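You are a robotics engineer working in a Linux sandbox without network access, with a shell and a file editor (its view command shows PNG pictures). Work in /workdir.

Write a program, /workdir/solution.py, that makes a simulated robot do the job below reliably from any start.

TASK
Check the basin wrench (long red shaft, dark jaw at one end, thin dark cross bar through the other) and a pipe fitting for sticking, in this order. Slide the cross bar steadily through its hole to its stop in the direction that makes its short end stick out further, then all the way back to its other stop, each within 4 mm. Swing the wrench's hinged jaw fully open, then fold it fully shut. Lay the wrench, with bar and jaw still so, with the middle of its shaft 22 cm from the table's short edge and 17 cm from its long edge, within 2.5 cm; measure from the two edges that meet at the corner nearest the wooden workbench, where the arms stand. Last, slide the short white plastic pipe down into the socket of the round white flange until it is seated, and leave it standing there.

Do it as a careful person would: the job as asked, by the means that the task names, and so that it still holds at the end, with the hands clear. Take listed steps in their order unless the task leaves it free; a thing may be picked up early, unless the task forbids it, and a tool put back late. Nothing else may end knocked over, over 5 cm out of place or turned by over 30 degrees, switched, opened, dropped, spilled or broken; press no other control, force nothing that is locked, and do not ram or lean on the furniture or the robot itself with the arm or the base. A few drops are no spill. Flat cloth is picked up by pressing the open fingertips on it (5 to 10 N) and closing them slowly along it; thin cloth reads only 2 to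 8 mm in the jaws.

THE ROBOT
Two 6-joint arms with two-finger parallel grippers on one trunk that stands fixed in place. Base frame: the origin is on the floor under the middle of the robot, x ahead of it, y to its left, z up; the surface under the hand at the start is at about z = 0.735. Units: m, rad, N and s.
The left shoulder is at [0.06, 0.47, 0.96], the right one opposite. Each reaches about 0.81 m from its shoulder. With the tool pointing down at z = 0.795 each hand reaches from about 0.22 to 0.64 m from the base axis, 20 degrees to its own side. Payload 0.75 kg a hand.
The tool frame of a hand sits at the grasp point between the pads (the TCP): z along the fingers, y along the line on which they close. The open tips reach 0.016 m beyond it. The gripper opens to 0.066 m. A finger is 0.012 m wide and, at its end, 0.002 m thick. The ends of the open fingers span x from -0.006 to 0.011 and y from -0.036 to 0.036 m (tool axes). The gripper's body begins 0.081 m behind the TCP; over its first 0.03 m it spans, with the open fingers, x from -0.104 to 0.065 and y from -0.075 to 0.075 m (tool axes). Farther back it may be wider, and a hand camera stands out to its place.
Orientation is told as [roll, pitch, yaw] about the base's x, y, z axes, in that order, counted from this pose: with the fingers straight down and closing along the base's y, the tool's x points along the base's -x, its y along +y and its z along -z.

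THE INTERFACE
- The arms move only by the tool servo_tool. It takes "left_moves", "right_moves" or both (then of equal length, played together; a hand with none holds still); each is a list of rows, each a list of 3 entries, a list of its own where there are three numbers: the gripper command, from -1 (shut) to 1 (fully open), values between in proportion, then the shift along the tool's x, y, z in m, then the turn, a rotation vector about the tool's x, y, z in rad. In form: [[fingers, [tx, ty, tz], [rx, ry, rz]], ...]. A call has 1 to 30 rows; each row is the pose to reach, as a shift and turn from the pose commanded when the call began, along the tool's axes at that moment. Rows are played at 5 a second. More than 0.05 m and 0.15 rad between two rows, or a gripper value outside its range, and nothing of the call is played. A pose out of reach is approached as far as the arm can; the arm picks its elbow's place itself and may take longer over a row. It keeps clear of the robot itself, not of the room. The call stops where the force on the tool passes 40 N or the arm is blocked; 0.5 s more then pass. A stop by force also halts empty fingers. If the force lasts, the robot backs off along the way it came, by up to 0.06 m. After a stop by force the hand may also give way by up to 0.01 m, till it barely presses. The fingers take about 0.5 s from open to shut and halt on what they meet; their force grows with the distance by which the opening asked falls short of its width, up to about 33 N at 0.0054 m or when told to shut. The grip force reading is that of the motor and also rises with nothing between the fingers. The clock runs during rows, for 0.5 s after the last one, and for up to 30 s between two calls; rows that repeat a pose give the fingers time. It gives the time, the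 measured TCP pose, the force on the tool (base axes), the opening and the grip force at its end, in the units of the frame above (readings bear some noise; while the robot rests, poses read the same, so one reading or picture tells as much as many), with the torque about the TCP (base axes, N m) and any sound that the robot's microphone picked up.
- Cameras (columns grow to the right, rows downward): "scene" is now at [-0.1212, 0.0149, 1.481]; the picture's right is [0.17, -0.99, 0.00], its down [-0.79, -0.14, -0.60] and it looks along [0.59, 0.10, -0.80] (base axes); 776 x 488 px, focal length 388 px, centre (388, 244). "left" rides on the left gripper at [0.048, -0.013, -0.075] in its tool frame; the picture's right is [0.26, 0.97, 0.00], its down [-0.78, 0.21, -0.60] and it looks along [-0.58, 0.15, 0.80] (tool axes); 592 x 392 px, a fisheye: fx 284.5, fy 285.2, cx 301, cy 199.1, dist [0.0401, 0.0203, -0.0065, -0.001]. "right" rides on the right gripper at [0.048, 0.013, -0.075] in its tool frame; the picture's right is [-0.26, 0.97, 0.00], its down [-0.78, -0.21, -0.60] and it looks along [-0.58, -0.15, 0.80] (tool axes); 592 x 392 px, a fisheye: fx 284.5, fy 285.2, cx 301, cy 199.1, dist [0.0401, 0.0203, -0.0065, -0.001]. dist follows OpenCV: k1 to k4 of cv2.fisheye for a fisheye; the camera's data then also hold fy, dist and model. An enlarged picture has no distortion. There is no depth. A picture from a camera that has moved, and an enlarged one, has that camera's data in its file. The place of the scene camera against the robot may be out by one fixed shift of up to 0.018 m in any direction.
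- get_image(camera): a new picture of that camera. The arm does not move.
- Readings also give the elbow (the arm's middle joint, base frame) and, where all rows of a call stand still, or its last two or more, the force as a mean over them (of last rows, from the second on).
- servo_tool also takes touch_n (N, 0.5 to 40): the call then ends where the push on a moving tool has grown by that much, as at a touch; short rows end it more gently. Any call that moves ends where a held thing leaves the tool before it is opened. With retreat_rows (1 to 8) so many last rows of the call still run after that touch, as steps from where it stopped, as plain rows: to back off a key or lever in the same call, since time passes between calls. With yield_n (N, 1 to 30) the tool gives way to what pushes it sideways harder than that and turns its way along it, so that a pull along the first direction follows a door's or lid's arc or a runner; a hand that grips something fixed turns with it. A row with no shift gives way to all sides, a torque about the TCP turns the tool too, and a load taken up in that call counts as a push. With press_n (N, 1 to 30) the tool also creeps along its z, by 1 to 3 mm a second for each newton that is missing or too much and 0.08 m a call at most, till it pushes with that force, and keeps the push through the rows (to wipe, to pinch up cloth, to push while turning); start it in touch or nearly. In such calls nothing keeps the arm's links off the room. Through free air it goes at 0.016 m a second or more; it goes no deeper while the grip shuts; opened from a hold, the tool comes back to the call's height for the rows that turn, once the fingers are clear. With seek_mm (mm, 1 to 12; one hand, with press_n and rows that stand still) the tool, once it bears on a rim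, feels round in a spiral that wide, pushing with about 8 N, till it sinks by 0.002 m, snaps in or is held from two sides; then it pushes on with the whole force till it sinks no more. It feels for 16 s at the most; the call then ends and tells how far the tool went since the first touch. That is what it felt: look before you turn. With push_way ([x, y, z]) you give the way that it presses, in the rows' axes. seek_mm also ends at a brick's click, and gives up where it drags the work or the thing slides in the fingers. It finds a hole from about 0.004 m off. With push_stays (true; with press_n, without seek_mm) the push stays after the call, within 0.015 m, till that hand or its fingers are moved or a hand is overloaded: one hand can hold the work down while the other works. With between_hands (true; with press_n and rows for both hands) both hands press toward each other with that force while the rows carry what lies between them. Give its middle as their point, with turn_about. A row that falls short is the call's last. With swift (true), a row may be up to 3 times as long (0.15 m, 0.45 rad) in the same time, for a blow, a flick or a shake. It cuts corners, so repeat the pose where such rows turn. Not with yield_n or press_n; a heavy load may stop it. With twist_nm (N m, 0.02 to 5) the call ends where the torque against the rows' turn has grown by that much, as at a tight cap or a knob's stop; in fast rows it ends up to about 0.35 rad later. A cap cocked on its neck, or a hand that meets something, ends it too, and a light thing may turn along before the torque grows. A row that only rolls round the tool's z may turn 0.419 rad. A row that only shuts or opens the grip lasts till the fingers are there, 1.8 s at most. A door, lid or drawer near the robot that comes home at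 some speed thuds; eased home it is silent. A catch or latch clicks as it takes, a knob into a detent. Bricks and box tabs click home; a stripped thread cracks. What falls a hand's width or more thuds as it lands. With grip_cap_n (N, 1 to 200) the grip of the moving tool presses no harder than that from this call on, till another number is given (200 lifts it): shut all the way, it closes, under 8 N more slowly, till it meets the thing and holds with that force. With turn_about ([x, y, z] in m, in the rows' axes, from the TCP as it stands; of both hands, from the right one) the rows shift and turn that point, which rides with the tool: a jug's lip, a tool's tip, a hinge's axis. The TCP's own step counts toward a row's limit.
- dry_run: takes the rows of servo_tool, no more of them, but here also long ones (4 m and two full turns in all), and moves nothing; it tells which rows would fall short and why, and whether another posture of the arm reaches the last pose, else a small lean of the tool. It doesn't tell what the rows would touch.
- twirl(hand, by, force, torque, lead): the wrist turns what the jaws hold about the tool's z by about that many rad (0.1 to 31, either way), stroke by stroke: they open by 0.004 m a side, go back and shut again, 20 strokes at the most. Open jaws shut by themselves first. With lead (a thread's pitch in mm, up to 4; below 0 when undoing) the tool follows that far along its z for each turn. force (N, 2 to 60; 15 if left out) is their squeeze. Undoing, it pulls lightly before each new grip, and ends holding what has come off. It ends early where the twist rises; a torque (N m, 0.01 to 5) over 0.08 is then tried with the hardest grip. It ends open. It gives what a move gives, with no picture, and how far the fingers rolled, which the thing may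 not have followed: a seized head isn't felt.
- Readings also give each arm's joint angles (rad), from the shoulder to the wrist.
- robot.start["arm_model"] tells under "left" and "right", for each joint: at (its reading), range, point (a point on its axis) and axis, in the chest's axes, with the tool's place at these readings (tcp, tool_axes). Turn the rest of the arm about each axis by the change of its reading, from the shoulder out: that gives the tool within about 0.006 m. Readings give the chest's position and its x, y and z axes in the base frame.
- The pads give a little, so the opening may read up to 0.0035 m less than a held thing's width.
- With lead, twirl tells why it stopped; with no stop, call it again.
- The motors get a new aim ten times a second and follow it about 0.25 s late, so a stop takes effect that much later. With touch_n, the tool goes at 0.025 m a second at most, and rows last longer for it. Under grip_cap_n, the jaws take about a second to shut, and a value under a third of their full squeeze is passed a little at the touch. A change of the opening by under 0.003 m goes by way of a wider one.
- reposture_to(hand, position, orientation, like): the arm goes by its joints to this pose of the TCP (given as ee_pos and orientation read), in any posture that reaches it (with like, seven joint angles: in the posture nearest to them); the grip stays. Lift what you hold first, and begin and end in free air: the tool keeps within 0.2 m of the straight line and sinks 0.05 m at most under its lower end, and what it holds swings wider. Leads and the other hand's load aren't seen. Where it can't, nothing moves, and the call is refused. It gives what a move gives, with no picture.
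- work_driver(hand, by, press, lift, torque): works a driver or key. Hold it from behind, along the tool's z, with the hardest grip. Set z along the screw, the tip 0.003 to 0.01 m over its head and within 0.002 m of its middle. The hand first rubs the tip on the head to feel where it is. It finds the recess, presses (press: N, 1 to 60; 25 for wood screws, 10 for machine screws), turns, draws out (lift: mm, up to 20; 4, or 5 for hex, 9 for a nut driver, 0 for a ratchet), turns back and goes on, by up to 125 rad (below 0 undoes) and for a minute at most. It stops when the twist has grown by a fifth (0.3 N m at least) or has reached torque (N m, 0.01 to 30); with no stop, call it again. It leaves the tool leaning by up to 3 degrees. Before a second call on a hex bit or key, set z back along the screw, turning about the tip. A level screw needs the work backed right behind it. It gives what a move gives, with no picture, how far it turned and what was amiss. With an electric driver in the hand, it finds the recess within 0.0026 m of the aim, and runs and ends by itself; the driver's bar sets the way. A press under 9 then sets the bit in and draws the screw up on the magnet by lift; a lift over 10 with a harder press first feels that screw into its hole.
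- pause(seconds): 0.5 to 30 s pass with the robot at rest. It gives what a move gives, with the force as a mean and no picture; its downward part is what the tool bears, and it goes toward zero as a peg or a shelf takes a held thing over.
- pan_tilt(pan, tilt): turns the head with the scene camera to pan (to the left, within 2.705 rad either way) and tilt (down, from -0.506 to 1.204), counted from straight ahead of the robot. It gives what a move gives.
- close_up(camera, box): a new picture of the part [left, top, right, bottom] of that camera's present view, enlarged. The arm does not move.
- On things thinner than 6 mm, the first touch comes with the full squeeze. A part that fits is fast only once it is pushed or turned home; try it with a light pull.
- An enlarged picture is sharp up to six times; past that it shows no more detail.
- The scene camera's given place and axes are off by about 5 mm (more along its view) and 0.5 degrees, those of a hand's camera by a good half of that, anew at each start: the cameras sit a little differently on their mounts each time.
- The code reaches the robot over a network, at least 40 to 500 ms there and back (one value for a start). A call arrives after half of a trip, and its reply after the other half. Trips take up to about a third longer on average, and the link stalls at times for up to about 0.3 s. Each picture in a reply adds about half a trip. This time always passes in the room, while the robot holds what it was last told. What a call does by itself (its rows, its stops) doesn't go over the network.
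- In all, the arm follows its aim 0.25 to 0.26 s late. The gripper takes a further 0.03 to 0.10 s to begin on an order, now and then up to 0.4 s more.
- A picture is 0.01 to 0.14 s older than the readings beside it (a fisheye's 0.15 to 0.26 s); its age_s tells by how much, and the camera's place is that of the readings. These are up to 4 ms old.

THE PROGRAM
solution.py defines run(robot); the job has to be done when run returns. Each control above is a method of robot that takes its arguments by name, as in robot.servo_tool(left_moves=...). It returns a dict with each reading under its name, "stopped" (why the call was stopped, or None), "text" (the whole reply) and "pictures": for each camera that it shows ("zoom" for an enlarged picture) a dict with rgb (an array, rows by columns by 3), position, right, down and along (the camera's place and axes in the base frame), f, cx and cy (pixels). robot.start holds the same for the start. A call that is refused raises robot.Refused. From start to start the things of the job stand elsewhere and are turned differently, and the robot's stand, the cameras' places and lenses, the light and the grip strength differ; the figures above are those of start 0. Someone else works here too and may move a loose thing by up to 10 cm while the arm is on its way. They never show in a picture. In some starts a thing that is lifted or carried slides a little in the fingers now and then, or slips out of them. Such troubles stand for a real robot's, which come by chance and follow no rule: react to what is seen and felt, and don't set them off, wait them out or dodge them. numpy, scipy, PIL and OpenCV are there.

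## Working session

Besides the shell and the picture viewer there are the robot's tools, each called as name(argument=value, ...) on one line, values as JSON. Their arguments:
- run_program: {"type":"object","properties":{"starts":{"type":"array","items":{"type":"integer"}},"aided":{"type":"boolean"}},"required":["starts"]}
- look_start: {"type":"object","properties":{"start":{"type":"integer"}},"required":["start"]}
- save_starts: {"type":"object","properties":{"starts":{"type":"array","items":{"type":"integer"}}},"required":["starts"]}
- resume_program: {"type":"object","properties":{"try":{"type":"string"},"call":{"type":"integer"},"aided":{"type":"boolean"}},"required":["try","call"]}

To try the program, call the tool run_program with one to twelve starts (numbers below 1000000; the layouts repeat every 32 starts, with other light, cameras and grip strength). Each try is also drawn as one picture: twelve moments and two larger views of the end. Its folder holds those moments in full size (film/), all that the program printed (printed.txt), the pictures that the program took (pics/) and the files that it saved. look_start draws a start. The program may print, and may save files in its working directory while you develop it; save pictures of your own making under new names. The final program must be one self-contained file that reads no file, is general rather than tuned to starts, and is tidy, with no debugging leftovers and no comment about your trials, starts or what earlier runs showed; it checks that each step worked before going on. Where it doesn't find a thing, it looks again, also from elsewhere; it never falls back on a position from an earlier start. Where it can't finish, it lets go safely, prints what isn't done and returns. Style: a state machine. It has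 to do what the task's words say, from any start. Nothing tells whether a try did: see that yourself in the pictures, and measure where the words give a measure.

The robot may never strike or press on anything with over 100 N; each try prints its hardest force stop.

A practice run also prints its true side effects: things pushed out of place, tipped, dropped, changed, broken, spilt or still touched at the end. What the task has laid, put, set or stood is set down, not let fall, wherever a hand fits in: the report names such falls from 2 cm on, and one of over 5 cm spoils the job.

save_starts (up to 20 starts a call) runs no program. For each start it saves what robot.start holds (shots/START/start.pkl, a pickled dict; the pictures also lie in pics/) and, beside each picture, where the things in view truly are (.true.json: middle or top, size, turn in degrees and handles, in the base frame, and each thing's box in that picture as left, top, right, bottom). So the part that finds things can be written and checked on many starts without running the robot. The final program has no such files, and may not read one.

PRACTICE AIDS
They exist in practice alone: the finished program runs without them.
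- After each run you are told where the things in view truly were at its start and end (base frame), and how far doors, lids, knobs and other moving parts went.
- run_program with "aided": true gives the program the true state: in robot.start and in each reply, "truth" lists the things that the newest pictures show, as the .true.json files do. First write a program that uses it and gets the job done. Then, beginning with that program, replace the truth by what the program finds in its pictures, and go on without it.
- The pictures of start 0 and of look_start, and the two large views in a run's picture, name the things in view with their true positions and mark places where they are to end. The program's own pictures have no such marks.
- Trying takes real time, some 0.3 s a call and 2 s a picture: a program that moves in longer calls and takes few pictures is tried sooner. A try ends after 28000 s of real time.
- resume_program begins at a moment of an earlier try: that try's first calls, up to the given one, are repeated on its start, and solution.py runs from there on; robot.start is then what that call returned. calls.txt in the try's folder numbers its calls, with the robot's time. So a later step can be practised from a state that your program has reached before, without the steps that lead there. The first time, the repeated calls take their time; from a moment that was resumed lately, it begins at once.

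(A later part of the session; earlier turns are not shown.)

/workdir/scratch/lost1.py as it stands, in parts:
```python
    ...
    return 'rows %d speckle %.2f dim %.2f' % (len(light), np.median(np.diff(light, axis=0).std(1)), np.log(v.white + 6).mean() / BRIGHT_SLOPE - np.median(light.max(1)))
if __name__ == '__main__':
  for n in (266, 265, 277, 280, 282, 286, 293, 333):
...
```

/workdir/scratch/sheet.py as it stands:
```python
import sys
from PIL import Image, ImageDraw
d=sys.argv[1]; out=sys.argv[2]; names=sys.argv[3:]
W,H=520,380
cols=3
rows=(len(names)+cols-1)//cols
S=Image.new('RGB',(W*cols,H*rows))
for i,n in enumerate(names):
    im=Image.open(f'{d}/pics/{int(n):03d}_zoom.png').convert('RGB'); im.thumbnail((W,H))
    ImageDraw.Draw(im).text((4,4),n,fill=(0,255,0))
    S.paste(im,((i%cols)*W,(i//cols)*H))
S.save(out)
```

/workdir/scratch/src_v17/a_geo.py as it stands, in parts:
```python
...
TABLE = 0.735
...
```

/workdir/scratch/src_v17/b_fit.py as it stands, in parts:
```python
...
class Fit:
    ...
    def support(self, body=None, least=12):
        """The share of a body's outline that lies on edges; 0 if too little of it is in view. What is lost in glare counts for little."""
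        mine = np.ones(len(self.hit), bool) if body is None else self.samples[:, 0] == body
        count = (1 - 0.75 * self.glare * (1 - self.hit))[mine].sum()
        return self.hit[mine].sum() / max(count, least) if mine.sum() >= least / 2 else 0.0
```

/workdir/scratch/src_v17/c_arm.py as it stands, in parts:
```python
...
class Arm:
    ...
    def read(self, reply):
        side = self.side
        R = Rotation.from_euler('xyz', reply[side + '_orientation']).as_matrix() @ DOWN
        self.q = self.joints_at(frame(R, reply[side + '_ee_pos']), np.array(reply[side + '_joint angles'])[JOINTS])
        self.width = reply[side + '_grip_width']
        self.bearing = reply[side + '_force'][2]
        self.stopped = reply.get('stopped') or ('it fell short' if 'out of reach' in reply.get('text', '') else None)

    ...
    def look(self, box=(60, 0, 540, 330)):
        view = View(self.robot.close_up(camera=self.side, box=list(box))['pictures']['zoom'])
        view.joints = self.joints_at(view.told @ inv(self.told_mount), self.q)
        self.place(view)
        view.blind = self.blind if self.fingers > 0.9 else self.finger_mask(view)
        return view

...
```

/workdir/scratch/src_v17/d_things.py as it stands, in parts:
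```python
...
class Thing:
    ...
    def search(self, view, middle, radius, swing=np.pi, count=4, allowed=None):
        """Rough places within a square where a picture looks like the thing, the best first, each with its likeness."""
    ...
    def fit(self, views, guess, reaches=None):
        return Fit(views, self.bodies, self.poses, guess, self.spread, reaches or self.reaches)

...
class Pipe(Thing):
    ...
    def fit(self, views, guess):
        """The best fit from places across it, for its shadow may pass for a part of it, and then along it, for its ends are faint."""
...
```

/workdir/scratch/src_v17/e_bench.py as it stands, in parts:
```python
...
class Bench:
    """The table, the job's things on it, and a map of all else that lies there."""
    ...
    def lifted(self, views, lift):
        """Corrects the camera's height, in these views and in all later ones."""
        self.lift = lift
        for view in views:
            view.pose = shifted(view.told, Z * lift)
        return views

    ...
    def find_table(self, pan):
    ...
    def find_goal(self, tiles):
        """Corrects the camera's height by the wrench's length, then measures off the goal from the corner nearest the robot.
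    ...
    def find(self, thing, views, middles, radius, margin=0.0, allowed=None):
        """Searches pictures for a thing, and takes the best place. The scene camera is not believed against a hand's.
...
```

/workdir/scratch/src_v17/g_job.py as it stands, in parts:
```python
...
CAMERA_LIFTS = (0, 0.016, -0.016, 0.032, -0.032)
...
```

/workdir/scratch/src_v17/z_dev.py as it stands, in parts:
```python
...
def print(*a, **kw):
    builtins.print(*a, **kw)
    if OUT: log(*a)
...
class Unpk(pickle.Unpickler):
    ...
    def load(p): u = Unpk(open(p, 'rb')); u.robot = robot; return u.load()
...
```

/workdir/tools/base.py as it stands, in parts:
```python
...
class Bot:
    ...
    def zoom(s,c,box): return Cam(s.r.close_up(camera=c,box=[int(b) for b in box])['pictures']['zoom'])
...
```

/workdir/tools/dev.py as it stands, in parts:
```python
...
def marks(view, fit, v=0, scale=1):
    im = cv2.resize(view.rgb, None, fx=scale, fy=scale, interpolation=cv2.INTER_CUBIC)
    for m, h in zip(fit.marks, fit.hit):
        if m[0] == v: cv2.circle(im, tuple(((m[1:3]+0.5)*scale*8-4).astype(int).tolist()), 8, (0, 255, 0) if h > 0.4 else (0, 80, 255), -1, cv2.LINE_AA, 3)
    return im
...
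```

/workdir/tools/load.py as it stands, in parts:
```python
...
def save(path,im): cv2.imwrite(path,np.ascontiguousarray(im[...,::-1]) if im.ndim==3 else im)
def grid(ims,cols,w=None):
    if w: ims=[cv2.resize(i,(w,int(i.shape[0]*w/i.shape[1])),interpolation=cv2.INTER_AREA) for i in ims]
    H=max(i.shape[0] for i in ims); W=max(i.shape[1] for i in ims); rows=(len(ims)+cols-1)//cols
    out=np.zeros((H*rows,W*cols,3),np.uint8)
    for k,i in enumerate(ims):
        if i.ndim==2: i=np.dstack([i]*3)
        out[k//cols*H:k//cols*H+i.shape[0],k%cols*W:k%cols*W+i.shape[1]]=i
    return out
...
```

```bash
cd /workdir; cat src/b_fit.py; grep -n "class Table" -A70 src/d_things.py; cat tools/dev.py
```

```text
# ---------------------------------------------------------------- fitting models to pictures

RED, DARK, PALE, BRIGHT = range(4)
BRIGHT_SLOPE = 0.05
FINE_REACHES = (0.004, 0.002, 0.001, 0.0005)


def edge_features(rgb, keenness=1.0):
    """Redness, darkness, faint and plain brightness, each in units of a clear edge's slope."""
    L = np.log(cv2.GaussianBlur(rgb.astype(np.float32), (0, 0), 1.0) + 6)
    light = L.mean(2)
    return np.dstack([(L[..., 0] - L[..., 1]) / 0.06, -light / 0.025, keenness * light / 0.006, light / BRIGHT_SLOPE])


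def depth_in(hull, points):
    """How far 2D points lie inside a convex polygon (negative outside)."""
    e = unit(np.roll(hull, -1, 0) - hull)
    d = points[:, None] - hull
    return (e[:, 0] * d[..., 1] - e[:, 1] * d[..., 0]).min(1)


def along_polygon(corners, step):
    sides = np.roll(corners, -1, 0) - corners
    ends = np.r_[0, np.cumsum(norm(sides))]
    s = np.arange(step / 2, ends[-1], step)
    i = np.searchsorted(ends, s, 'right') - 1
    tangents = unit(sides[i])
    return corners[i] + tangents * (s - ends[i])[:, None], tangents


def outline(view, bodies, poses):
    """Edge points as rows of body, point, tangent (in the body's frame) and kind.

    A body is a list of convex parts: corners, kind, spacing of edge points and, for a mere rim, the way it faces.
    Solid parts hide each other; a rim is hidden by later bodies alone."""
    hulls = []
    for b, (parts, T) in enumerate(zip(bodies, poses)):
        for corners, kind, step, *facing in parts:
            world = apply(T, corners)
            if facing and unit(view.eye - world[0]) @ T[:3, :3] @ facing[0] < 0.15:
                continue
            uv = view.project(world)
            i = cv2.convexHull(uv.astype(np.float32), returnPoints=False).ravel()
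            if len(i) > 2:
                hulls.append((b, corners[i], uv[i], kind, step, not facing))
    rows = [np.zeros((0, 8))]
    for n, (b, corners, _, kind, step, solid) in enumerate(hulls):
        points, tangents = along_polygon(corners, step)
        uv = view.project(apply(poses[b], points))
        ok = np.ones(len(uv), bool)
        for m, other in enumerate(hulls):
            if m != n and other[5] and (solid or other[0] > b):
                ok &= depth_in(other[2], uv) < -0.05
        rows.append(np.c_[np.full(len(uv), b), points, tangents, np.full(len(uv), kind)][ok])
    return np.vstack(rows)


def placed(samples, poses, ahead=0.0):
    world = np.empty((len(samples), 3))
    for b, T in enumerate(poses):
        mine = samples[:, 0] == b
        world[mine] = apply(T, samples[mine, 1:4] + ahead * samples[mine, 4:7])
    return world


def find_edges(view, samples, poses, reach):
    """For each edge point: pixel, normal, pixels per metre, and the offsets and strengths of nearby edges."""
    world = placed(samples, poses)
    uv = view.project(world)
    tangent = view.project(placed(samples, poses, 0.001)) - uv
    normal = unit(np.c_[tangent[:, 1], -tangent[:, 0]])
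    scale = view.f / view.local(world)[:, 2]
    span = int(np.clip(reach * np.median(scale), 4, 90))
    steps = np.arange(-span - 5, span + 6)
    kind = samples[:, 7].astype(int)
    if view.features is None:
        view.features = edge_features(view.rgb)
    profile = 0
    for k in np.linspace(-1, 1, 7):
        mid = uv + tangent * k * np.where(kind == RED, 4.0, 0.8)[:, None]
        q = (mid[:, None] + steps[:, None] * normal[:, None]).astype(np.float32)
        strip = cv2.remap(view.features, q[..., 0], q[..., 1], cv2.INTER_LINEAR, borderMode=cv2.BORDER_REPLICATE)
        profile = profile + strip[np.arange(len(uv)), :, kind] / 7
    slope = (profile[:, :-2] - profile[:, 2:]) / 2
    sharp = slope - cv2.filter2D(slope, -1, np.array([[0.5, 0, 0, 0, 0, 0, 0, 0, 0.5]]), borderType=cv2.BORDER_REPLICATE)
    slope = np.where((kind == PALE)[:, None], np.clip(sharp * np.sign(slope), 0, 2 * np.abs(slope)), slope)[:, 3:-3]
    a, b, c = slope[:, :-2], slope[:, 1:-1], slope[:, 2:]
    peak = (b > a) & (b >= c) & (b > 0.3)
    strength = np.where(peak, b * b / (1 + b * b), 0)
    offset = steps[5:-5] + np.where(peak, 0.5 * (a - c) / np.minimum(a - 2 * b + c, -1e-6), 0)
    best = np.argsort(-strength, 1)[:, :6]
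    return uv, normal, scale, np.take_along_axis(offset, best, 1), np.take_along_axis(strength, best, 1)


class Fit:
    """Moves a model till its outline lies on the pictures' edges.

    poses_of(x) gives the bodies' poses; spread tells how far each part of x may be from the guess."""

    def __init__(self, views, bodies, poses_of, guess, spread, reaches=(0.008, 0.004, 0.002)):
        guess, spread = np.array(guess, float), np.array(spread, float)
        free = np.flatnonzero(spread > 0)
        prior = np.diag(spread[free] ** -2.0)
        self.x, self.doubt = guess.copy(), spread.copy()
        self.samples, self.hit, self.glare = np.zeros((0, 8)), np.zeros(0), np.zeros(0)
        for reach in reaches:
            poses = poses_of(self.x)
            moved = [poses_of(self.x + 1e-5 * (np.arange(len(guess)) == j)) for j in free]
            rows = []
            marks = []  # dev
            for view in views:
                samples = outline(view, bodies, poses)
                samples = samples[view.shows(placed(samples, poses))]
                if len(samples):
                    uv, normal, scale, offset, strength = find_edges(view, samples, poses, reach)
                    J = np.stack([((view.project(placed(samples, m)) - uv) * normal).sum(1) / 1e-5 for m in moved], 1)
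                    rows.append((J, offset, strength, scale, samples, view.glare(uv)))
                    marks.append(np.c_[np.full(len(uv), views.index(view)), uv, normal])  # dev
            if not rows:
                return
            J, offset, strength, scale, self.samples, self.glare = (np.concatenate(c) for c in zip(*rows))
            self.marks = np.concatenate(marks)  # dev
            dx = np.zeros(len(free))
            for s in np.geomspace(reach / 2, max(reach / 10, 0.0002), 14):
                sigma = np.maximum(s * scale, 0.8)
                w = strength * np.exp(-0.5 * ((offset - (J @ dx)[:, None]) / sigma[:, None]) ** 2)
                w *= (0.3 / sigma ** 2 / (w.sum(1) + 0.15))[:, None]
                A = prior + J.T @ (J * w.sum(1)[:, None])
                dx = np.linalg.solve(A, J.T @ (w * offset).sum(1) + prior @ (guess - self.x)[free])
            self.x[free] += dx
            self.doubt[free] = np.sqrt(np.diag(np.linalg.inv(A)))
            near = np.abs(offset - (J @ dx)[:, None]) < np.maximum(0.0007 * scale, 1.5)[:, None]
            self.hit = (strength * near).max(1)

    def support(self, body=None, least=12):
        """The share of a body's outline that lies on edges; 0 if too little of it is in view. What is lost in glare counts for little."""
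        mine = np.ones(len(self.hit), bool) if body is None else self.samples[:, 0] == body
        count = (1 - 0.75 * self.glare * (1 - self.hit))[mine].sum()
        return self.hit[mine].sum() / max(count, least) if mine.sum() >= least / 2 else 0.0


350:class Table(Thing):
351-    """Origin in the middle of its top, x along its long edges."""
352-
353-    name = 'table'
354-    size = 0.7
355-    cell = 0.014
356-    period = np.pi
357-    reaches = (0.04, 0.02, 0.01, 0.005)
358-    rest = (0, 0, TABLE, 0)
359-    spread = (0.03, 0.03, 0, 0.05)
360-    bodies = [[(np.vstack([ring([*(c * (TABLE_HALF - 0.055)), z], Z, r) for c in TABLE_CORNERS
361-                           for z, r in ((0, 0.045), (-0.003, 0.052), (-0.01, 0.055))]), BRIGHT, 0.008)]]
362-    core = np.array([(x, y, 0) for x in np.linspace(-0.56, 0.56, 9) for y in np.linspace(-0.26, 0.26, 5)])
363-
364-    def paint(self, rgb, white):
365-        """Anything but the brownish floor may be the table or lie on it."""
366-        L = np.log(rgb + 6.0) - np.log(white + 6.0)
367-        return 1 - np.clip((L[..., 0] - L[..., 2] - 0.15) / 0.1, 0, 1) * (L.mean(-1) > -1.2)
368-
369-    def inside(self, points):
370-        """How far points lie within its edges."""
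371-        local = (np.asarray(points)[..., :2] - self.x[:2]) @ self.pose[:2, :2]
372-        return (TABLE_HALF - np.abs(local)).min(-1)
373-
374-
import sys, glob, json, os
for _f in sorted(glob.glob(os.environ.get('SRC','/workdir/src')+'/[a-z]_*.py')): exec(compile(''.join('\n' if l.endswith('# final\n') else l for l in open(_f)), _f, 'exec'))
def save(path, im): cv2.imwrite(path, np.ascontiguousarray(np.clip(im,0,255).astype(np.uint8)[..., ::-1]) if im.ndim == 3 else im)
def grid(ims, cols, w=None):
    if w: ims = [cv2.resize(i, (w, int(i.shape[0]*w/i.shape[1])), interpolation=cv2.INTER_AREA) for i in ims]
    H = max(i.shape[0] for i in ims); W = max(i.shape[1] for i in ims); rows = (len(ims)+cols-1)//cols
    out = np.zeros((H*rows, W*cols, 3), np.uint8)
    for k, i in enumerate(ims):
        if i.ndim == 2: i = np.dstack([i]*3)
        out[k//cols*H:k//cols*H+i.shape[0], k%cols*W:k%cols*W+i.shape[1]] = i
    return out
def load_view(path):
    d = json.load(open(path[:-4]+'.json')); d['rgb'] = cv2.imread(path)[..., ::-1].copy(); return View(d)
def ortho(view, T, xr, yr, res):
    xs = np.arange(xr[0], xr[1], res); ys = np.arange(yr[1], yr[0], -res); A, B = np.meshgrid(xs, ys)
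    uv = view.project(apply(T, np.dstack([A, B, 0*A]))).astype(np.float32)
    return cv2.remap(view.rgb, uv[..., 0], uv[..., 1], cv2.INTER_CUBIC)
def marks(view, fit, v=0, scale=1):
    im = cv2.resize(view.rgb, None, fx=scale, fy=scale, interpolation=cv2.INTER_CUBIC)
    for m, h in zip(fit.marks, fit.hit):
        if m[0] == v: cv2.circle(im, tuple(((m[1:3]+0.5)*scale*8-4).astype(int).tolist()), 8, (0, 255, 0) if h > 0.4 else (0, 80, 255), -1, cv2.LINE_AA, 3)
    return im
def crop(im, uv, m=20, size=400):
    lo = uv.min(0)-m; hi = uv.max(0)+m; c = (lo+hi)/2; s = (hi-lo).max()
    M = np.array([[size/s, 0, size/2-c[0]*size/s], [0, size/s, size/2-c[1]*size/s]])
    return cv2.warpAffine(im, M, (size, size), flags=cv2.INTER_CUBIC)
def views_of(run, key='views'):
    D = pickle.load(open(f'/workdir/runs/{run}/log.pkl','rb')); out = []
    for d in D[key]:
        v = View.__new__(View); v.__dict__.update(d); v.white = whiteness(v.rgb); out.append(v)
    return out, D

_PICS = {}
def records(run, kind=None, name=None):
    """Kept records of a run, with their views loaded."""
    run = sorted(glob.glob(f'/workdir/runs/{run}*'))[0]
    out = []
    if run not in _PICS:
        _PICS[run] = [(p, json.load(open(p[:-4] + '.json'))) for p in sorted(glob.glob(run + '/pics/*zoom.png'))]
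    for r in pickle.load(open(run + '/log.pkl', 'rb')):
        if (kind and r['kind'] != kind) or (name and r.get('name') != name): continue
        views = []
        for m in r['views']:
            v = View.__new__(View); v.__dict__.update(m); v.features = None; v.rgb = None
            for p, j in _PICS[run]:
                if abs(j['f'] - m['f']) < 0.2 and norm(np.array(j['position']) - m['told'][:3, 3]) < 0.0003 and norm(np.array(j['along']) - m['told'][:3, 2]) < 0.002:
                    rgb = cv2.imread(p)[..., ::-1].copy()
                    if int(rgb.astype(np.int64).sum()) == m['sum']: v.rgb, v.path = rgb, p; break
            if v.rgb is None: continue
            if m['blind'] is not None: v.blind = np.unpackbits(m['blind'])[:v.rgb[..., 0].size].reshape(v.rgb.shape[:2]) > 0
            views.append(v)
        out.append({**r, 'views': views, 'run': os.path.basename(run)})
    return out
```

```bash
cd /workdir; grep -n "def set_up" -A45 src/g_job.py; grep -n "goal" src/g_job.py src/f_plan.py; sed -n 1,140p src/d_things.py; ls runs/102_start584; cat runs/102_start584/pics/005_zoom.json; cat runs/102_start584/calls.txt | head -14
```

```text
68:    def set_up(self):
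69-        """Finds the table, the wrench and its goal; each try looks another way."""
70-        bench = self.bench
71-        self.park()
72-        bench.find_table((0.0, 0.3, -0.3)[(self.visits[self.set_up] - 1) % 3])
73-        tiles = bench.tiles()
74-        if not any(bench.find(self.wrench, bench.lifted(tiles, lift), bench.middles, 0.25) for lift in CAMERA_LIFTS):
75-            raise Trouble('the wrench is not found')
76-        bench.find_goal(tiles)
77-        bench.find(self.flange, tiles, bench.middles, 0.25)
78-        bench.map_clutter(tiles)
79-        return self.calibrate
80-
81-    def calibrate(self):
82-        """Calibrates the arms that reach the work, and lines them up with the scene camera by the things that both see."""
83-        bench = self.bench
84-        for arm in self.arms:
85-            if arm in self.planner.arms or norm((bench.goal - arm.shoulder)[:2]) > 0.7:
86-                continue
87-            marks = [(thing, thing.x) for thing in (self.wrench, self.flange) if bench.confirm(thing)]
88-            target = (bench.goal + self.wrench.x[:3]) / 2
89-            poses = [arm.viewpoint(target, *view) for view in CALIBRATION_VIEWS]
90-            views = [self.look_from(arm, T) for T in poses if T is not None]
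91-            self.park()
92-            if len(views) < 6 or not arm.calibrate(views):
93-                raise Trouble('the %s arm could not be calibrated' % arm.side)
94-            self.line_up(arm, views, [thing for thing, x in marks if bench.confirm(thing) and norm((thing.x - x)[:2]) < 0.003])
95-            self.planner.arms.append(arm)
96-        return self.survey
97-
98-    def survey(self):
99-        """Finds where everything lies now, and whether a laid wrench still lies right."""
100-        bench = self.bench
101-        self.park()
102-        tiles = bench.tiles()
103-        for thing in bench.things:
104-            if not (thing is self.pipe and self.pipe_may_stand and self.pipe_stands()):
105-                self.locate(thing, tiles)
106-        if self.flange_home is None or self.flange_shift() > FLANGE_LEEWAY + STRAY:
107-            self.flange_home = self.flange.x
108-        bench.map_clutter(tiles)
109-        if not self.wrench_lies_right():
110-            self.done -= {self.lay_wrench, self.check_wrench}
111-        return self.next_step()
112-
113-    def slide_bar_out(self):
src/g_job.py:69:        """Finds the table, the wrench and its goal; each try looks another way."""
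src/g_job.py:76:        bench.find_goal(tiles)
src/g_job.py:85:            if arm in self.planner.arms or norm((bench.goal - arm.shoulder)[:2]) > 0.7:
src/g_job.py:88:            target = (bench.goal + self.wrench.x[:3]) / 2
src/g_job.py:145:        log('berth', round(_, 2), ((berth[:2] - self.bench.goal[:2]) * 1000).round(), np.degrees(berth[3]).round())  # dev
src/g_job.py:255:        if self.bench.goal is None:
src/g_job.py:292:        targets = [last] * thing.placed + [bench.goal + (dx, dy, 0) for dx in (-0.17, 0, 0.17) for dy in np.arange(-2, 3) * 0.17]
src/g_job.py:326:        log('off goal', ((self.wrench.x[:2] - self.bench.goal[:2]) * 1000).round(1))  # dev
src/g_job.py:327:        return norm(self.wrench.x[:2] - self.bench.goal[:2]) < GOAL_SLACK and not self.bench.on_flange(self.wrench.x)
src/g_job.py:444:        """The plan for some work on the wrench. Where that is cramped, it is first carried to a better place, well off its goal."""
src/g_job.py:448:            options = [x for x in planner.places(wrench, wrench.x, 0.2, 0.02, 0.7) if norm(x[:2] - self.bench.goal[:2]) > 0.045]
src/f_plan.py:254:        """How the wrench is to lie at the goal. Being in the way counts against the pipe's and the flange's present places."""
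src/f_plan.py:262:            return (effort(wrench.x, x) + (norm(x[:2] - bench.goal[:2]) / 0.012) ** 2 + 0.1 * bench.exposure(discs)
src/f_plan.py:272:        return cheapest(self.places(wrench, bench.goal, 0.0121, 0.004, 1.3, 0.1), rough, reach)
# ---------------------------------------------------------------- the things

class Chart:
    """A view as seen from above, to try a thing at all places of a square at once."""

    def __init__(self, view, thing, middle, radius):
        self.view, self.thing, self.middle = view, thing, np.array(middle[:2])
        self.n, self.pad = int(radius / thing.cell), int(thing.size / thing.cell) + 4
        self.layers, self.answers = {}, {}

    def layer(self, level):
        if level not in self.layers:
            rgb, shown = self.view.from_above(self.middle, self.n + self.pad, self.thing.cell, TABLE + 0.008 * level + 0.001)
            features = edge_features(rgb)
            slopes = [cv2.Sobel(features, cv2.CV_32F, dx, 1 - dx) / 8 for dx in (1, 0)]
            self.layers[level] = shown, *slopes, self.thing.paint(cv2.blur(rgb, (3, 3)), self.view.white)
        return self.layers[level]

    def answer(self, level, kind, way):
        """Where there is an edge of this kind that faces this way; with no kind, where the colour suits."""
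        if (level, kind, way) not in self.answers:
            shown, gx, gy, value = self.layer(level)
            if kind is not None:
                gx, gy = gx[..., kind], gy[..., kind]
                slope = gx ** 2 + gy ** 2 + 1e-6
                facing = -(gx * np.cos(way * np.pi / 12) + gy * np.sin(way * np.pi / 12)) / np.sqrt(slope)
                value = (facing if kind == PALE else np.maximum(facing, 0)) ** 10 * slope / (1 + slope)
            self.answers[level, kind, way] = np.dstack([value * shown, shown]).astype(np.float32)
        return self.answers[level, kind, way]

    def tally(self, points, kinds=None, angles=0.0):
        """The mean answer at these points, for each shift of them; it fades where too few of them are in view."""
        size = 2 * self.n + 1
        cells = np.clip(np.round((points[:, :2] - self.middle) / self.thing.cell).astype(int) + self.pad, 0, 2 * self.pad)
        levels = np.round((points[:, 2] - TABLE) / 0.008).astype(int)
        ways = np.round(angles * 12 / np.pi).astype(int) % 24
        total = np.zeros((size, size, 2), np.float32)
        for r, c, *key in np.broadcast(cells[:, 1], cells[:, 0], levels, kinds, ways):
            total += self.answer(*key)[r:r + size, c:c + size]
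        return total[..., 0] / np.maximum(total[..., 1], max(0.55 * total[self.n, self.n, 1], 0.2 * len(points)))


class Thing:
    """A thing that lies flat; x holds its x, y, z and yaw, and whatever else of it can move."""

    cell = 0.002
    reaches = (0.006, 0.003, 0.002, 0.001)
    period = 2 * np.pi
    weight = 0.0

    def __init__(self):
        self.x = np.array(self.rest, float)
        self.placed = False
        self.misses = []
        self.last_held = None

    def poses(self, x):
        return [flat_frame(*x[:4])] * len(self.bodies)

    @property
    def pose(self):
        return flat_frame(*self.x[:4])

    def paint(self, rgb, white):
        """How well colours suit the thing, from 0 to 1."""
        L = np.log(rgb + 6.0) - np.log(white + 6.0)
        return np.clip((L.mean(-1) + 1.5) / 0.5, 0, 1) * np.clip((0.55 - np.ptp(L, axis=-1)) / 0.2, 0, 1)

    def likeness(self, chart, poses):
        """How much each place of a chart looks like the thing, from 0 to 1."""
        view = chart.view
        samples = outline(view, self.bodies, poses)
        samples = samples[::1 + len(samples) // 130]
        points = placed(samples, poses)
        along = view.hit(view.project(placed(samples, poses, 0.001)), points[:, 2]) - points
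        edges = chart.tally(points, samples[:, 7].astype(int), np.arctan2(along[:, 0], -along[:, 1]))
        return edges * chart.tally(apply(poses[0], self.core)) ** 2

    def search(self, view, middle, radius, swing=np.pi, count=4, allowed=None):
        """Rough places within a square where a picture looks like the thing, the best first, each with its likeness."""
        chart = Chart(view, self, middle, radius)
        step = 1.6 * self.cell / self.size
        n = int(min(swing, self.period / 2) / step + 0.5)
        yaws = self.x[3] + np.arange(-n, n + 1) * step
        s = np.arange(-chart.n, chart.n + 1) * self.cell
        places = np.dstack(np.meshgrid(middle[0] + s, middle[1] + s))
        best, turns = np.zeros((2, len(s), len(s)))
        for yaw in yaws:
            score = self.likeness(chart, self.poses(np.r_[middle[:2], self.x[2], yaw, self.x[4:]]))
            turns[score > best] = yaw
            best = np.maximum(best, score)
        if allowed is not None:
            best *= allowed(places, turns)
        found = []
        for _ in range(count):
            r, c = np.unravel_index(best.argmax(), best.shape)
            found.append((best[r, c], np.r_[places[r, c], self.x[2], turns[r, c], self.x[4:]]))
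            cv2.circle(best, (int(c), int(r)), 2 if radius < 0.05 else 6, 0, -1)
        return found

    def fit(self, views, guess, reaches=None):
        return Fit(views, self.bodies, self.poses, guess, self.spread, reaches or self.reaches)

    def merit(self, view, fit):
        return fit.support()

    def clearness(self, view, fit):
        """The weight of a sighting at a new place."""
        return float(self.merit(view, fit) > self.least_support)

    def sightings(self, views, *square, **options):
        """Fits to the views from the places that a search of the first one gives, the best first, each with its score."""
        found = [(likeness, self.fit(views, x)) for likeness, x in self.search(views[0], *square, **options) if likeness > 0.02]
        return sorted(((likeness * self.merit(views[0], fit), fit) for likeness, fit in found), key=first_of, reverse=True)

    def adopt(self, views, fit):
        self.x = fit.x

    def spot(self, views):
        """Its fit to the views near its last place, or None."""
        keep('track', views, name=self.name, x=self.x, radius=0.025)  # dev
        found = self.sightings(views, self.x, 0.025, 0.25) + self.sightings(views, self.x, 0.005, 0.03, count=1)
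        fits = [(self.merit(views[0], fit), fit) for score, fit in found if score > 0.45 * self.least_score]
        merit, fit = max(fits, key=first_of, default=(0, None))
        log('   track', self.name, [(round(float(score), 2), round(float(fit.support()), 2), ((fit.x - self.x)[:4] * 1000).round().tolist()) for score, fit in sorted(found, key=lambda f: -f[1].support())[:1]])  # dev
        return fit if merit > self.least_support else None

    def track(self, views):
        """Corrects its place by the views. Tells whether they show it."""
        fit = self.spot(views)
        if fit is not None:
            self.adopt(views, fit)
        return fit is not None

    def in_depth(self, views, radius):
        """Its place, with the height, as views from several sides have it; None if they don't show it."""
        fits = []
        for height in (0, -0.005, 0.005):
            trial = copy.copy(self)
            trial.x = np.r_[self.x[:2], self.x[2] + height, self.x[3:]]
calls.txt
film
film.png
pics
printed.txt
solution.py
{"position": [-0.1145, 0.0002, 1.4878], "right": [0.002, -1.0, 0.0], "down": [-0.7505, -0.0015, -0.6608], "along": [0.6608, 0.0013, -0.7505], "f": 381.4, "cx": 388.0, "cy": 244.0, "age_s": 0.041}1 3.6 s servo_tool
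2 8.0 s servo_tool
3 9.1 s pan_tilt
4 9.2 s close_up
5 9.6 s close_up
6 9.7 s close_up
7 9.9 s close_up
8 17.1 s close_up
9 30.3 s close_up
10 31.2 s close_up
11 35.8 s servo_tool
12 35.9 s close_up
13 39.1 s servo_tool
14 39.1 s close_up
```

```bash
cd /workdir; python3 scratch/sheet.py runs/102_start584 scratch/s584.png 5 6 7 8 9; python3 scratch/sheet.py runs/102_start581 scratch/s581.png 5 6 7 8 9; sed -n 60,186p src/a_geo.py
```

```text
def wrap(angle):
    return (angle + np.pi) % (2 * np.pi) - np.pi


def apply(T, points):
    return np.asarray(points, float) @ T[:3, :3].T + T[:3, 3]


def inv(T):
    return frame(T[:3, :3].T, -T[:3, :3].T @ T[:3, 3])


def shifted(T, d):
    return frame(T[:3, :3], T[:3, 3] + d)


def nudged(T, x):
    """T shifted by x[:3] and turned about its own origin by x[3:], both in the outer axes."""
    return frame(turn(x[3:6]) @ T[:3, :3], T[:3, 3] + x[:3])


def swung(T, point, rotation):
    """T turned about a point."""
    R = turn(rotation)
    return frame(R, point - R @ point) @ T


def gap(A, B):
    """The shift and turn that nudge A to B."""
    return np.r_[B[:3, 3] - A[:3, 3], rotvec(B[:3, :3] @ A[:3, :3].T)]


def between(A, B, step=0.01, angle=0.05):
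    """Poses on the straight way from A to B, without A."""
    g = gap(A, B)
    n = int(max(1, np.ceil(norm(g[:3]) / step), np.ceil(norm(g[3:]) / angle)))
    return [nudged(A, g * i / n) for i in range(1, n + 1)]


def ring(centre, axis, radius, n=32):
    a = unit(axis)
    u = unit(np.cross(a, Z if abs(a[2]) < 0.9 else X))
    t = np.linspace(0, 2 * np.pi, n, endpoint=False)[:, None]
    return np.asarray(centre, float) + radius * (np.cos(t) * u + np.sin(t) * np.cross(a, u))


def rod(a, b, radius, n=32):
    d = np.subtract(b, a)
    return np.vstack([ring(a, d, radius, n), ring(b, d, radius, n)])


def prism(outline, z0, z1):
    return np.array([(x, y, z) for x, y in outline for z in (z0, z1)], float)


def whiteness(rgb):
    """The colour of the lit table: that of a picture's bright parts."""
    colours = rgb[::4, ::4].reshape(-1, 3)
    return np.median(colours[colours.min(1) >= np.percentile(colours.min(1), 92)], 0)


class View:
    """An enlarged (undistorted) picture with its camera."""

    def __init__(self, data):
        self.rgb = data['rgb']
        self.white = whiteness(self.rgb)
        self.f = float(data['f'])
        self.centre = np.array([data['cx'], data['cy']], float)
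        axes = np.array([data['right'], data['down'], data['along']], float).T
        self.told = frame(nearest_rotation(axes), data['position'])
        self.pose = self.told
        self.joints = None
        self.blind = None
        self.features = None

    @property
    def eye(self):
        return self.pose[:3, 3]

    def local(self, points):
        return (np.asarray(points, float) - self.eye) @ self.pose[:3, :3]

    def project(self, points):
        q = self.local(points)
        return q[..., :2] / np.maximum(q[..., 2:], 0.01) * self.f + self.centre

    def local_ray(self, uv):
        m = (np.asarray(uv, float) - self.centre) / self.f
        return unit(np.concatenate([m, np.ones(m.shape[:-1] + (1,))], -1))

    def hit(self, uv, z):
        d = self.local_ray(uv) @ self.pose[:3, :3].T
        return self.eye + d * ((z - self.eye[2]) / d[..., 2])[..., None]

    def shows(self, points):
        uv, size = self.project(points), np.array(self.rgb.shape[1::-1])
        ok = (self.local(points)[..., 2] > 0.03) & ((uv > 3) & (uv < size - 4)).all(-1)
        if self.blind is not None:
            i = np.clip(np.round(uv), 0, size - 1).astype(int)
            ok &= ~self.blind[i[..., 1], i[..., 0]]
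        return ok

    def glare(self, uv):
        """Whether the picture is burnt out at these pixels."""
        c, r = np.round(uv).astype(int).T
        return np.mean([self.rgb[r + i, c + j].min(-1) for i in (-2, 0, 2) for j in (-2, 0, 2)], 0) > 250

    def hull(self, points):
        """The pixels that a convex body with these corners covers."""
        return cv2.fillConvexPoly(np.zeros(self.rgb.shape[:2], np.uint8), cv2.convexHull(self.project(points).astype(np.int32)), 1)

    def pixels(self):
        return np.dstack(np.meshgrid(*map(np.arange, self.rgb.shape[1::-1])))

    def from_above(self, middle, n, cell, z):
        """The picture laid on the plane z, n cells each way from the middle (rows run along y), and which cells it shows."""
        s = np.arange(-n, n + 1) * cell
        x, y = np.meshgrid(middle[0] + s, middle[1] + s)
        points = np.dstack([x, y, np.full(x.shape, z)])
        uv = np.clip(self.project(points), -9999, 9999).astype(np.float32)
        smooth = cv2.GaussianBlur(self.rgb, (0, 0), max(0.3, 0.3 * cell * self.f / norm(points[n, n] - self.eye)))
        return cv2.remap(smooth, uv[..., 0], uv[..., 1], cv2.INTER_LINEAR, borderMode=cv2.BORDER_REPLICATE), self.shows(points)

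Traceback (most recent call last):
  File "/workdir/scratch/sheet.py", line 9, in <module>
    im=Image.open(f'{d}/pics/{int(n):03d}_zoom.png').convert('RGB'); im.thumbnail((W,H))
       ~~~~~~~~~~^^^^^^^^^^^^^^^^^^^^^^^^^^^^^^^^^^^
FileNotFoundError: [Errno 2] No such file or directory: 'runs/102_start581/pics/007_zoom.png'
```

```bash
cd /workdir; ls runs/102_start581/pics | head -24; head -12 runs/102_start581/calls.txt; grep -n "CAMERA_LIFTS" src/*.py; sed -n 140,260p src/d_things.py; sed -n 1,30p src/a_geo.py
cat > scratch/setup_replay.py <<'EOF'
exec(open('/workdir/tools/dev.py').read())
import re
def log(*a): pass
def keep(*a, **k): pass
def data_of(path):
    d = json.load(open(path[:-4]+'.json')); d['rgb'] = cv2.imread(path)[..., ::-1].copy(); return d
class Fake:
    def __init__(s, run):
        s.paths = sorted(glob.glob(run+'/pics/*zoom.png')); s.i = 0
        s.start = {'pictures': {'scene': data_of(run+'/pics/000_scene.png')}}
    def pan_tilt(s, **k): pass
    def close_up(s, **k):
        s.i += 1; return {'pictures': {'zoom': data_of(s.paths[s.i-1])}}
def truth(run):
    n = int(re.search(r'start(\d+)', run).group(1)) % 32
    if n in (1,2,4,13,30): return n, np.array([0.375,0.078]), np.array([0.742,-0.106,-45])
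    if n == 5: return n, np.array([0.32,-0.21]), np.array([0.45,-0.6,-90])
    if n == 28: return n, np.array([0.42,0.34]), np.array([0.55,-0.05,-90])
    return n, np.array([0.410,0.042]), np.array([0.778,-0.141,-45])
def replay(run):
    b = Bench(Fake(run))
    b.find_table(0.0); x0 = b.table.x.copy()
    tiles = b.tiles()
    ok = any(b.find(b.wrench, b.lifted(tiles, lift), b.middles, 0.25) for lift in CAMERA_LIFTS)
    w0 = b.wrench.x.copy()
    b.find_goal(tiles)
    return b, tiles, x0, w0
if __name__ == '__main__':
    for run in sys.argv[1:]:
        b, tiles, x0, w0 = replay(run)
        n, g, t = truth(run)
        print(run, n, 'first', x0[:2].round(3), np.degrees(x0[3]).round(1), 'table', b.table.x[:2].round(3), np.degrees(b.table.x[3]).round(1), 'true', t, 'lift', round(b.lift, 4), 'err', ((b.goal[:2]-g)*1000).round(), 'wrench', b.wrench.x.round(3), flush=True)
EOF
time python3 scratch/setup_replay.py runs/102_start584 runs/102_start581 runs/102_start585
```

```text
000_left.json
000_left.png
000_right.json
000_right.png
000_scene.json
000_scene.png
005_zoom.json
005_zoom.png
006_zoom.json
006_zoom.png
008_zoom.json
008_zoom.png
009_zoom.json
009_zoom.png
010_zoom.json
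010_zoom.png
012_zoom.json
012_zoom.png
014_zoom.json
014_zoom.png
017_zoom.json
017_zoom.png
019_zoom.json
019_zoom.png
1 5.5 s servo_tool
2 8.3 s servo_tool
3 9.8 s pan_tilt
4 10.1 s close_up
5 10.9 s close_up
6 11.4 s close_up
7 12.0 s close_up
8 19.7 s close_up
9 32.9 s close_up
10 34.2 s close_up
11 38.6 s servo_tool
12 39.0 s close_up
src/g_job.py:5:CAMERA_LIFTS = (0, 0.016, -0.016, 0.032, -0.032)
src/g_job.py:74:        if not any(bench.find(self.wrench, bench.lifted(tiles, lift), bench.middles, 0.25) for lift in CAMERA_LIFTS):
            trial.x = np.r_[self.x[:2], self.x[2] + height, self.x[3:]]
            fits += [Fit(views, self.bodies, self.poses, fit.x, np.r_[self.spread[:2], 0.005, self.spread[3:]], self.reaches)
                     for _, fit in trial.sightings(views, trial.x, radius, 0.12, count=2)[:1]]
        best = max(fits, key=Fit.support, default=None)
        log('   depth', [(round(float(f.support()), 2), round((f.x[2] - self.x[2]) * 1000, 1)) for f in fits])  # dev
        return best.x if best and best.support() > self.least_support else None

    def lost_in_glare(self, view):
        points = apply(self.pose, self.core)
        return view.glare(view.project(points[view.shows(points)])).sum() > 0.8 * len(points)

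    def missed(self):
        self.misses.append(self.x)
        self.placed = not self.refuted(self.x)

    def refuted(self, x):
        """Whether a hand has twice failed to find it there."""
        return sum(norm(x[:2] - miss[:2]) < 0.02 for miss in self.misses) > 1

    def discs(self, x=None, top=True):
        """The room that it takes, as rows of x, y, the height of its top or bottom, and a radius."""
        poses = self.poses(self.x if x is None else x)
        return np.vstack([np.c_[apply(T, d[:, :3])[:, :2], TABLE + d[:, 2] * top, d[:, 3]] for T, d in zip(poses, self.room)])


def spots(a, b, height, radius, n=1):
    return np.c_[np.linspace(a, b, n), np.full(n, height), np.full(n, radius)]


SLIDE, ANGLE = 4, 5
SHAFT_RADIUS, BALANCE = 0.0088, 0.012
BAR_TRAVEL = 0.030
BAR_LINE = np.array([[-0.1210, -0.0218], [-0.1231, -0.0064], [-0.1238, 0.0166], [-0.1248, 0.0346],
                     [-0.1277, 0.0546], [-0.1341, 0.0766], [-0.1432, 0.1002]])
CAP_LENGTH = 0.0047
JAW_TRAVEL = np.radians(60)
JAW_PIVOT = np.array([0.1408, 0.0039, 0.001])


def wrench_bodies():
    line = np.c_[BAR_LINE, np.full(len(BAR_LINE), -0.001)]
    shaft = [(rod([-0.14, 0, -0.001], [0.126, 0, 0.001], SHAFT_RADIUS), RED, 0.003),
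             (prism([(0.125, -0.0082), (0.1396, -0.0082), (0.1396, 0.0082), (0.125, 0.0082)], -0.01, 0.012), DARK, 0.0015)]
    bar = [(rod(a, b, 0.0043, 16), DARK, 0.002) for a, b in zip(line, line[1:])]
    bar.append((rod(line[0], line[0] + CAP_LENGTH * unit(line[0] - line[1]), 0.0063, 24), DARK, 0.001))
    back = [(0.0008, 0.0122), (0.0109, 0.0082), (0.0121, -0.0307), (0.0026, -0.0399), (0.0002, -0.029)]
    hook = [(0.0026, -0.0399), (-0.0131, -0.0352), (-0.0142, -0.0196), (0.0002, -0.018)]
    jaw = [(prism(part, -0.0087, 0.0087), DARK, 0.0015) for part in (back, hook)]
    return [shaft, bar, jaw]


class Wrench(Thing):
    """Origin in the shaft's middle, x toward the jaw, y toward the bar's long end; the bar slides and the jaw turns."""

    name = 'basin wrench'
    size = 0.19
    cell = 0.003
    weight = 5.0
    rest = (0, 0, TABLE + 0.009, 0, 0.01, 0)
    spread = (0.01, 0.01, 0, 0.04, 0.01, 0.1)
    bodies = wrench_bodies()
    head = [bodies[0], [], bodies[2] + [(ring([0.0005, -0.0009, 0.0122], Z, 0.0039, 24), BRIGHT, 0.0007, Z)]]
    core = np.linspace([-0.13, 0, 0], [0.12, 0, 0], 26)
    room = [spots((-0.133, 0), (0.135, 0), 0.02, 0.01, 24),
            np.vstack([spots(a, b, 0.014, 0.006, 3)[:2] for a, b in zip(BAR_LINE, BAR_LINE[1:])] + [spots(BAR_LINE[-1], 0, 0.014, 0.006)]),
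            spots((0.002, 0.002), (-0.001, -0.026), 0.02, 0.014, 3)]
    least_score, least_support = 0.26, 0.4
    seen = None

    def merit(self, view, fit):
        """The shaft alone fits anywhere along itself, so the bar or the jaw must fit too."""
        return min(fit.support(), max(fit.support(1), fit.support(2)) - 0.04)

    def refined(self, views, fit):
        """The best fit with the bar and the jaw tried all along their ways. The shadow under the bar's cap passes for the cap,
        so a fit one cap further out wins if it is nearly as good."""
        for body, j, travel, low in ((1, SLIDE, BAR_TRAVEL, -0.25), (2, ANGLE, JAW_TRAVEL, -0.12)):
            if fit.support(body) > 0:
                starts = [np.where(np.arange(6) == j, value, fit.x) for value in np.linspace(0, travel, 5)]
                fit = max([fit] + [self.fit(views, x) for x in starts], key=lambda f: f.support() * (low < f.x[j] / travel < 1.12))
        further = self.fit(views, fit.x + CAP_LENGTH * (np.arange(6) == SLIDE), (0.0015, 0.001))
        return further if further.support() > fit.support() - 0.045 or fit.x[SLIDE] < -CAP_LENGTH / 2 else fit

    def head_fit(self, views, x):
        """A fit to the head alone, whose bright rivet pins the hinge. In the whole, an error of length passes for a turn of the jaw."""
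        starts = [np.r_[apply(flat_frame(*x[:4]), X * along), x[3:5], x[5] + along * swing]
                  for along in np.arange(-2, 3) * 0.002 for swing in (-30, 30)]
        return max((Fit(views, self.head, self.poses, start, (0.004, 0.004, 0, 0.01, 0, 0.1), FINE_REACHES[1:]) for start in starts),
                   key=lambda fit: fit.support(2))

    def adopt(self, views, fit):
        """A part that is not seen well stays as it was."""
        fit = self.refined(views, fit)
        head = self.head_fit(views, fit.x) if fit.support(2) > 0 else fit
        cap = apply(self.poses(fit.x)[1], [*BAR_LINE[0], 0])
        self.seen = {SLIDE: fit.support(1) > 0.5 and fit.doubt[SLIDE] < 0.001 and any(view.shows(cap) for view in views),
                     ANGLE: head.support(2) > 0.55 and head.doubt[ANGLE] < 0.02}
        log('   parts', [round(float(fit.support(b)), 2) for b in range(3)], (fit.doubt * 1000).round(1), 'slide', round(fit.x[4] * 1000, 1), 'jaw', round(np.degrees(fit.x[5]), 1), round(np.degrees(head.x[5]), 1), round(float(head.support(2)), 2))  # dev
        self.x = np.where([self.seen.get(j, True) for j in range(6)], np.r_[fit.x[:ANGLE], head.x[ANGLE]], self.x)

    def poses(self, x):
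        T = flat_frame(*x[:4])
        return [T, T @ frame(p=-Y * x[4]), T @ frame(turn(Z * x[5]), JAW_PIVOT)]

    def paint(self, rgb, white):
        L = np.log(rgb + 6.0) - np.log(white + 6.0)
        return np.clip((L[..., 0] - L[..., 1] - 0.15) / 0.25, 0, 1)


PIPE_LENGTH, PIPE_RADIUS = 0.110, 0.01065
PIPE_RIMS = (PIPE_RADIUS, PALE), (0.0079, DARK)
PIPE_SKIN = np.vstack([ring(X * x * PIPE_LENGTH, X, PIPE_RADIUS, 12) for x in np.linspace(-0.5, 0.5, 9)])


class Pipe(Thing):
    """Origin in its middle, x along it."""

    name = 'white pipe'
    size = 0.09
    period = np.pi
    rest = (0, 0, TABLE + PIPE_RADIUS, 0)
import collections
import copy
import itertools
import time  # dev

import cv2
import numpy as np
from scipy.optimize import least_squares
from scipy.spatial.transform import Rotation

X, Y, Z = np.eye(3)
DOWN = np.diag([-1.0, 1.0, -1.0])
TABLE = 0.735


class Trouble(Exception):
    """A step did not go as it should."""


# ---------------------------------------------------------------- geometry

def first_of(row):
    return row[0]


def norm(v):
    return np.linalg.norm(v, axis=-1)


def unit(v):
runs/102_start584 8 first [ 0.806 -0.168] -45.0 table [ 0.81  -0.168] -45.0 true [  0.778  -0.141 -45.   ] lift 0.0094 err [ 32. -26.] wrench [ 0.39   0.074  0.744  0.808  0.008 -0.007]
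runs/102_start581 5 first [ 0.437 -0.594] -89.7 table [ 0.426 -0.594] -89.5 true [  0.45  -0.6  -90.  ] lift 0.0227 err [-27.   5.] wrench [ 0.384 -0.1    0.744  0.033  0.008  0.   ]
runs/102_start585 9 first [ 0.785 -0.132] -44.5 table [ 0.788 -0.131] -44.6 true [  0.778  -0.141 -45.   ] lift 0.0129 err [9. 8.] wrench [ 0.395  0.084  0.744  0.816  0.008 -0.01 ]
real	0m48.170s
user	0m48.043s
sys	0m0.352s
```

View /workdir/scratch/s584.png

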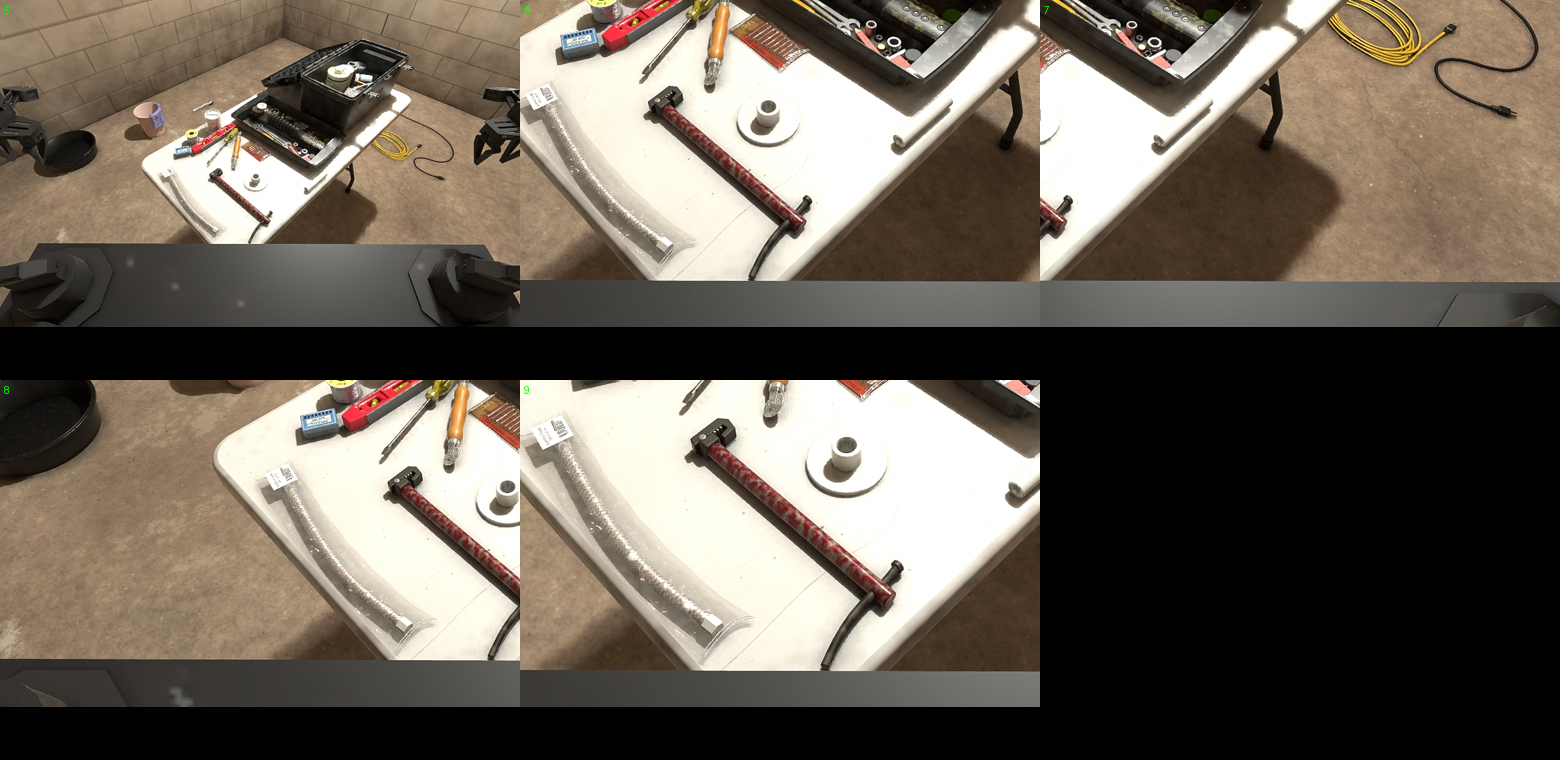

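```bash
cd /workdir; cat > scratch/tab1.py <<'EOF'
import sys
__name__='x'
exec(open('/workdir/scratch/setup_replay.py').read())
ims=[]
for run, lift, x in (('runs/102_start584',0.0094,[0.806,-0.168,TABLE,np.radians(-45)]),('runs/102_start581',0.0227,[0.437,-0.594,TABLE,np.radians(-89.7)])):
    b = Bench(Fake(run)); b.whole = b.look(); b.middles=[np.array([0.43,y,0]) for y in (0,-0.3,0.3)]; tiles=b.tiles()
    views = b.lifted([b.whole]+tiles, lift)
    f = b.table.fit(views, np.array(x)); print(f.x, f.support())
    ims += [marks(v, f, i) for i, v in enumerate(views)]
save('scratch/tab1.png', grid(ims, 4, 500))
save('scratch/tab1b.png', grid([ims[3], ims[0], ims[5], ims[4]], 2))
EOF
python3 scratch/tab1.py
```

```text
[ 0.80981406 -0.16834322  0.735      -0.78561984] 0.6184137272323708
[ 0.42251835 -0.59415678  0.735      -1.56253961] 0.3856463233330191
```

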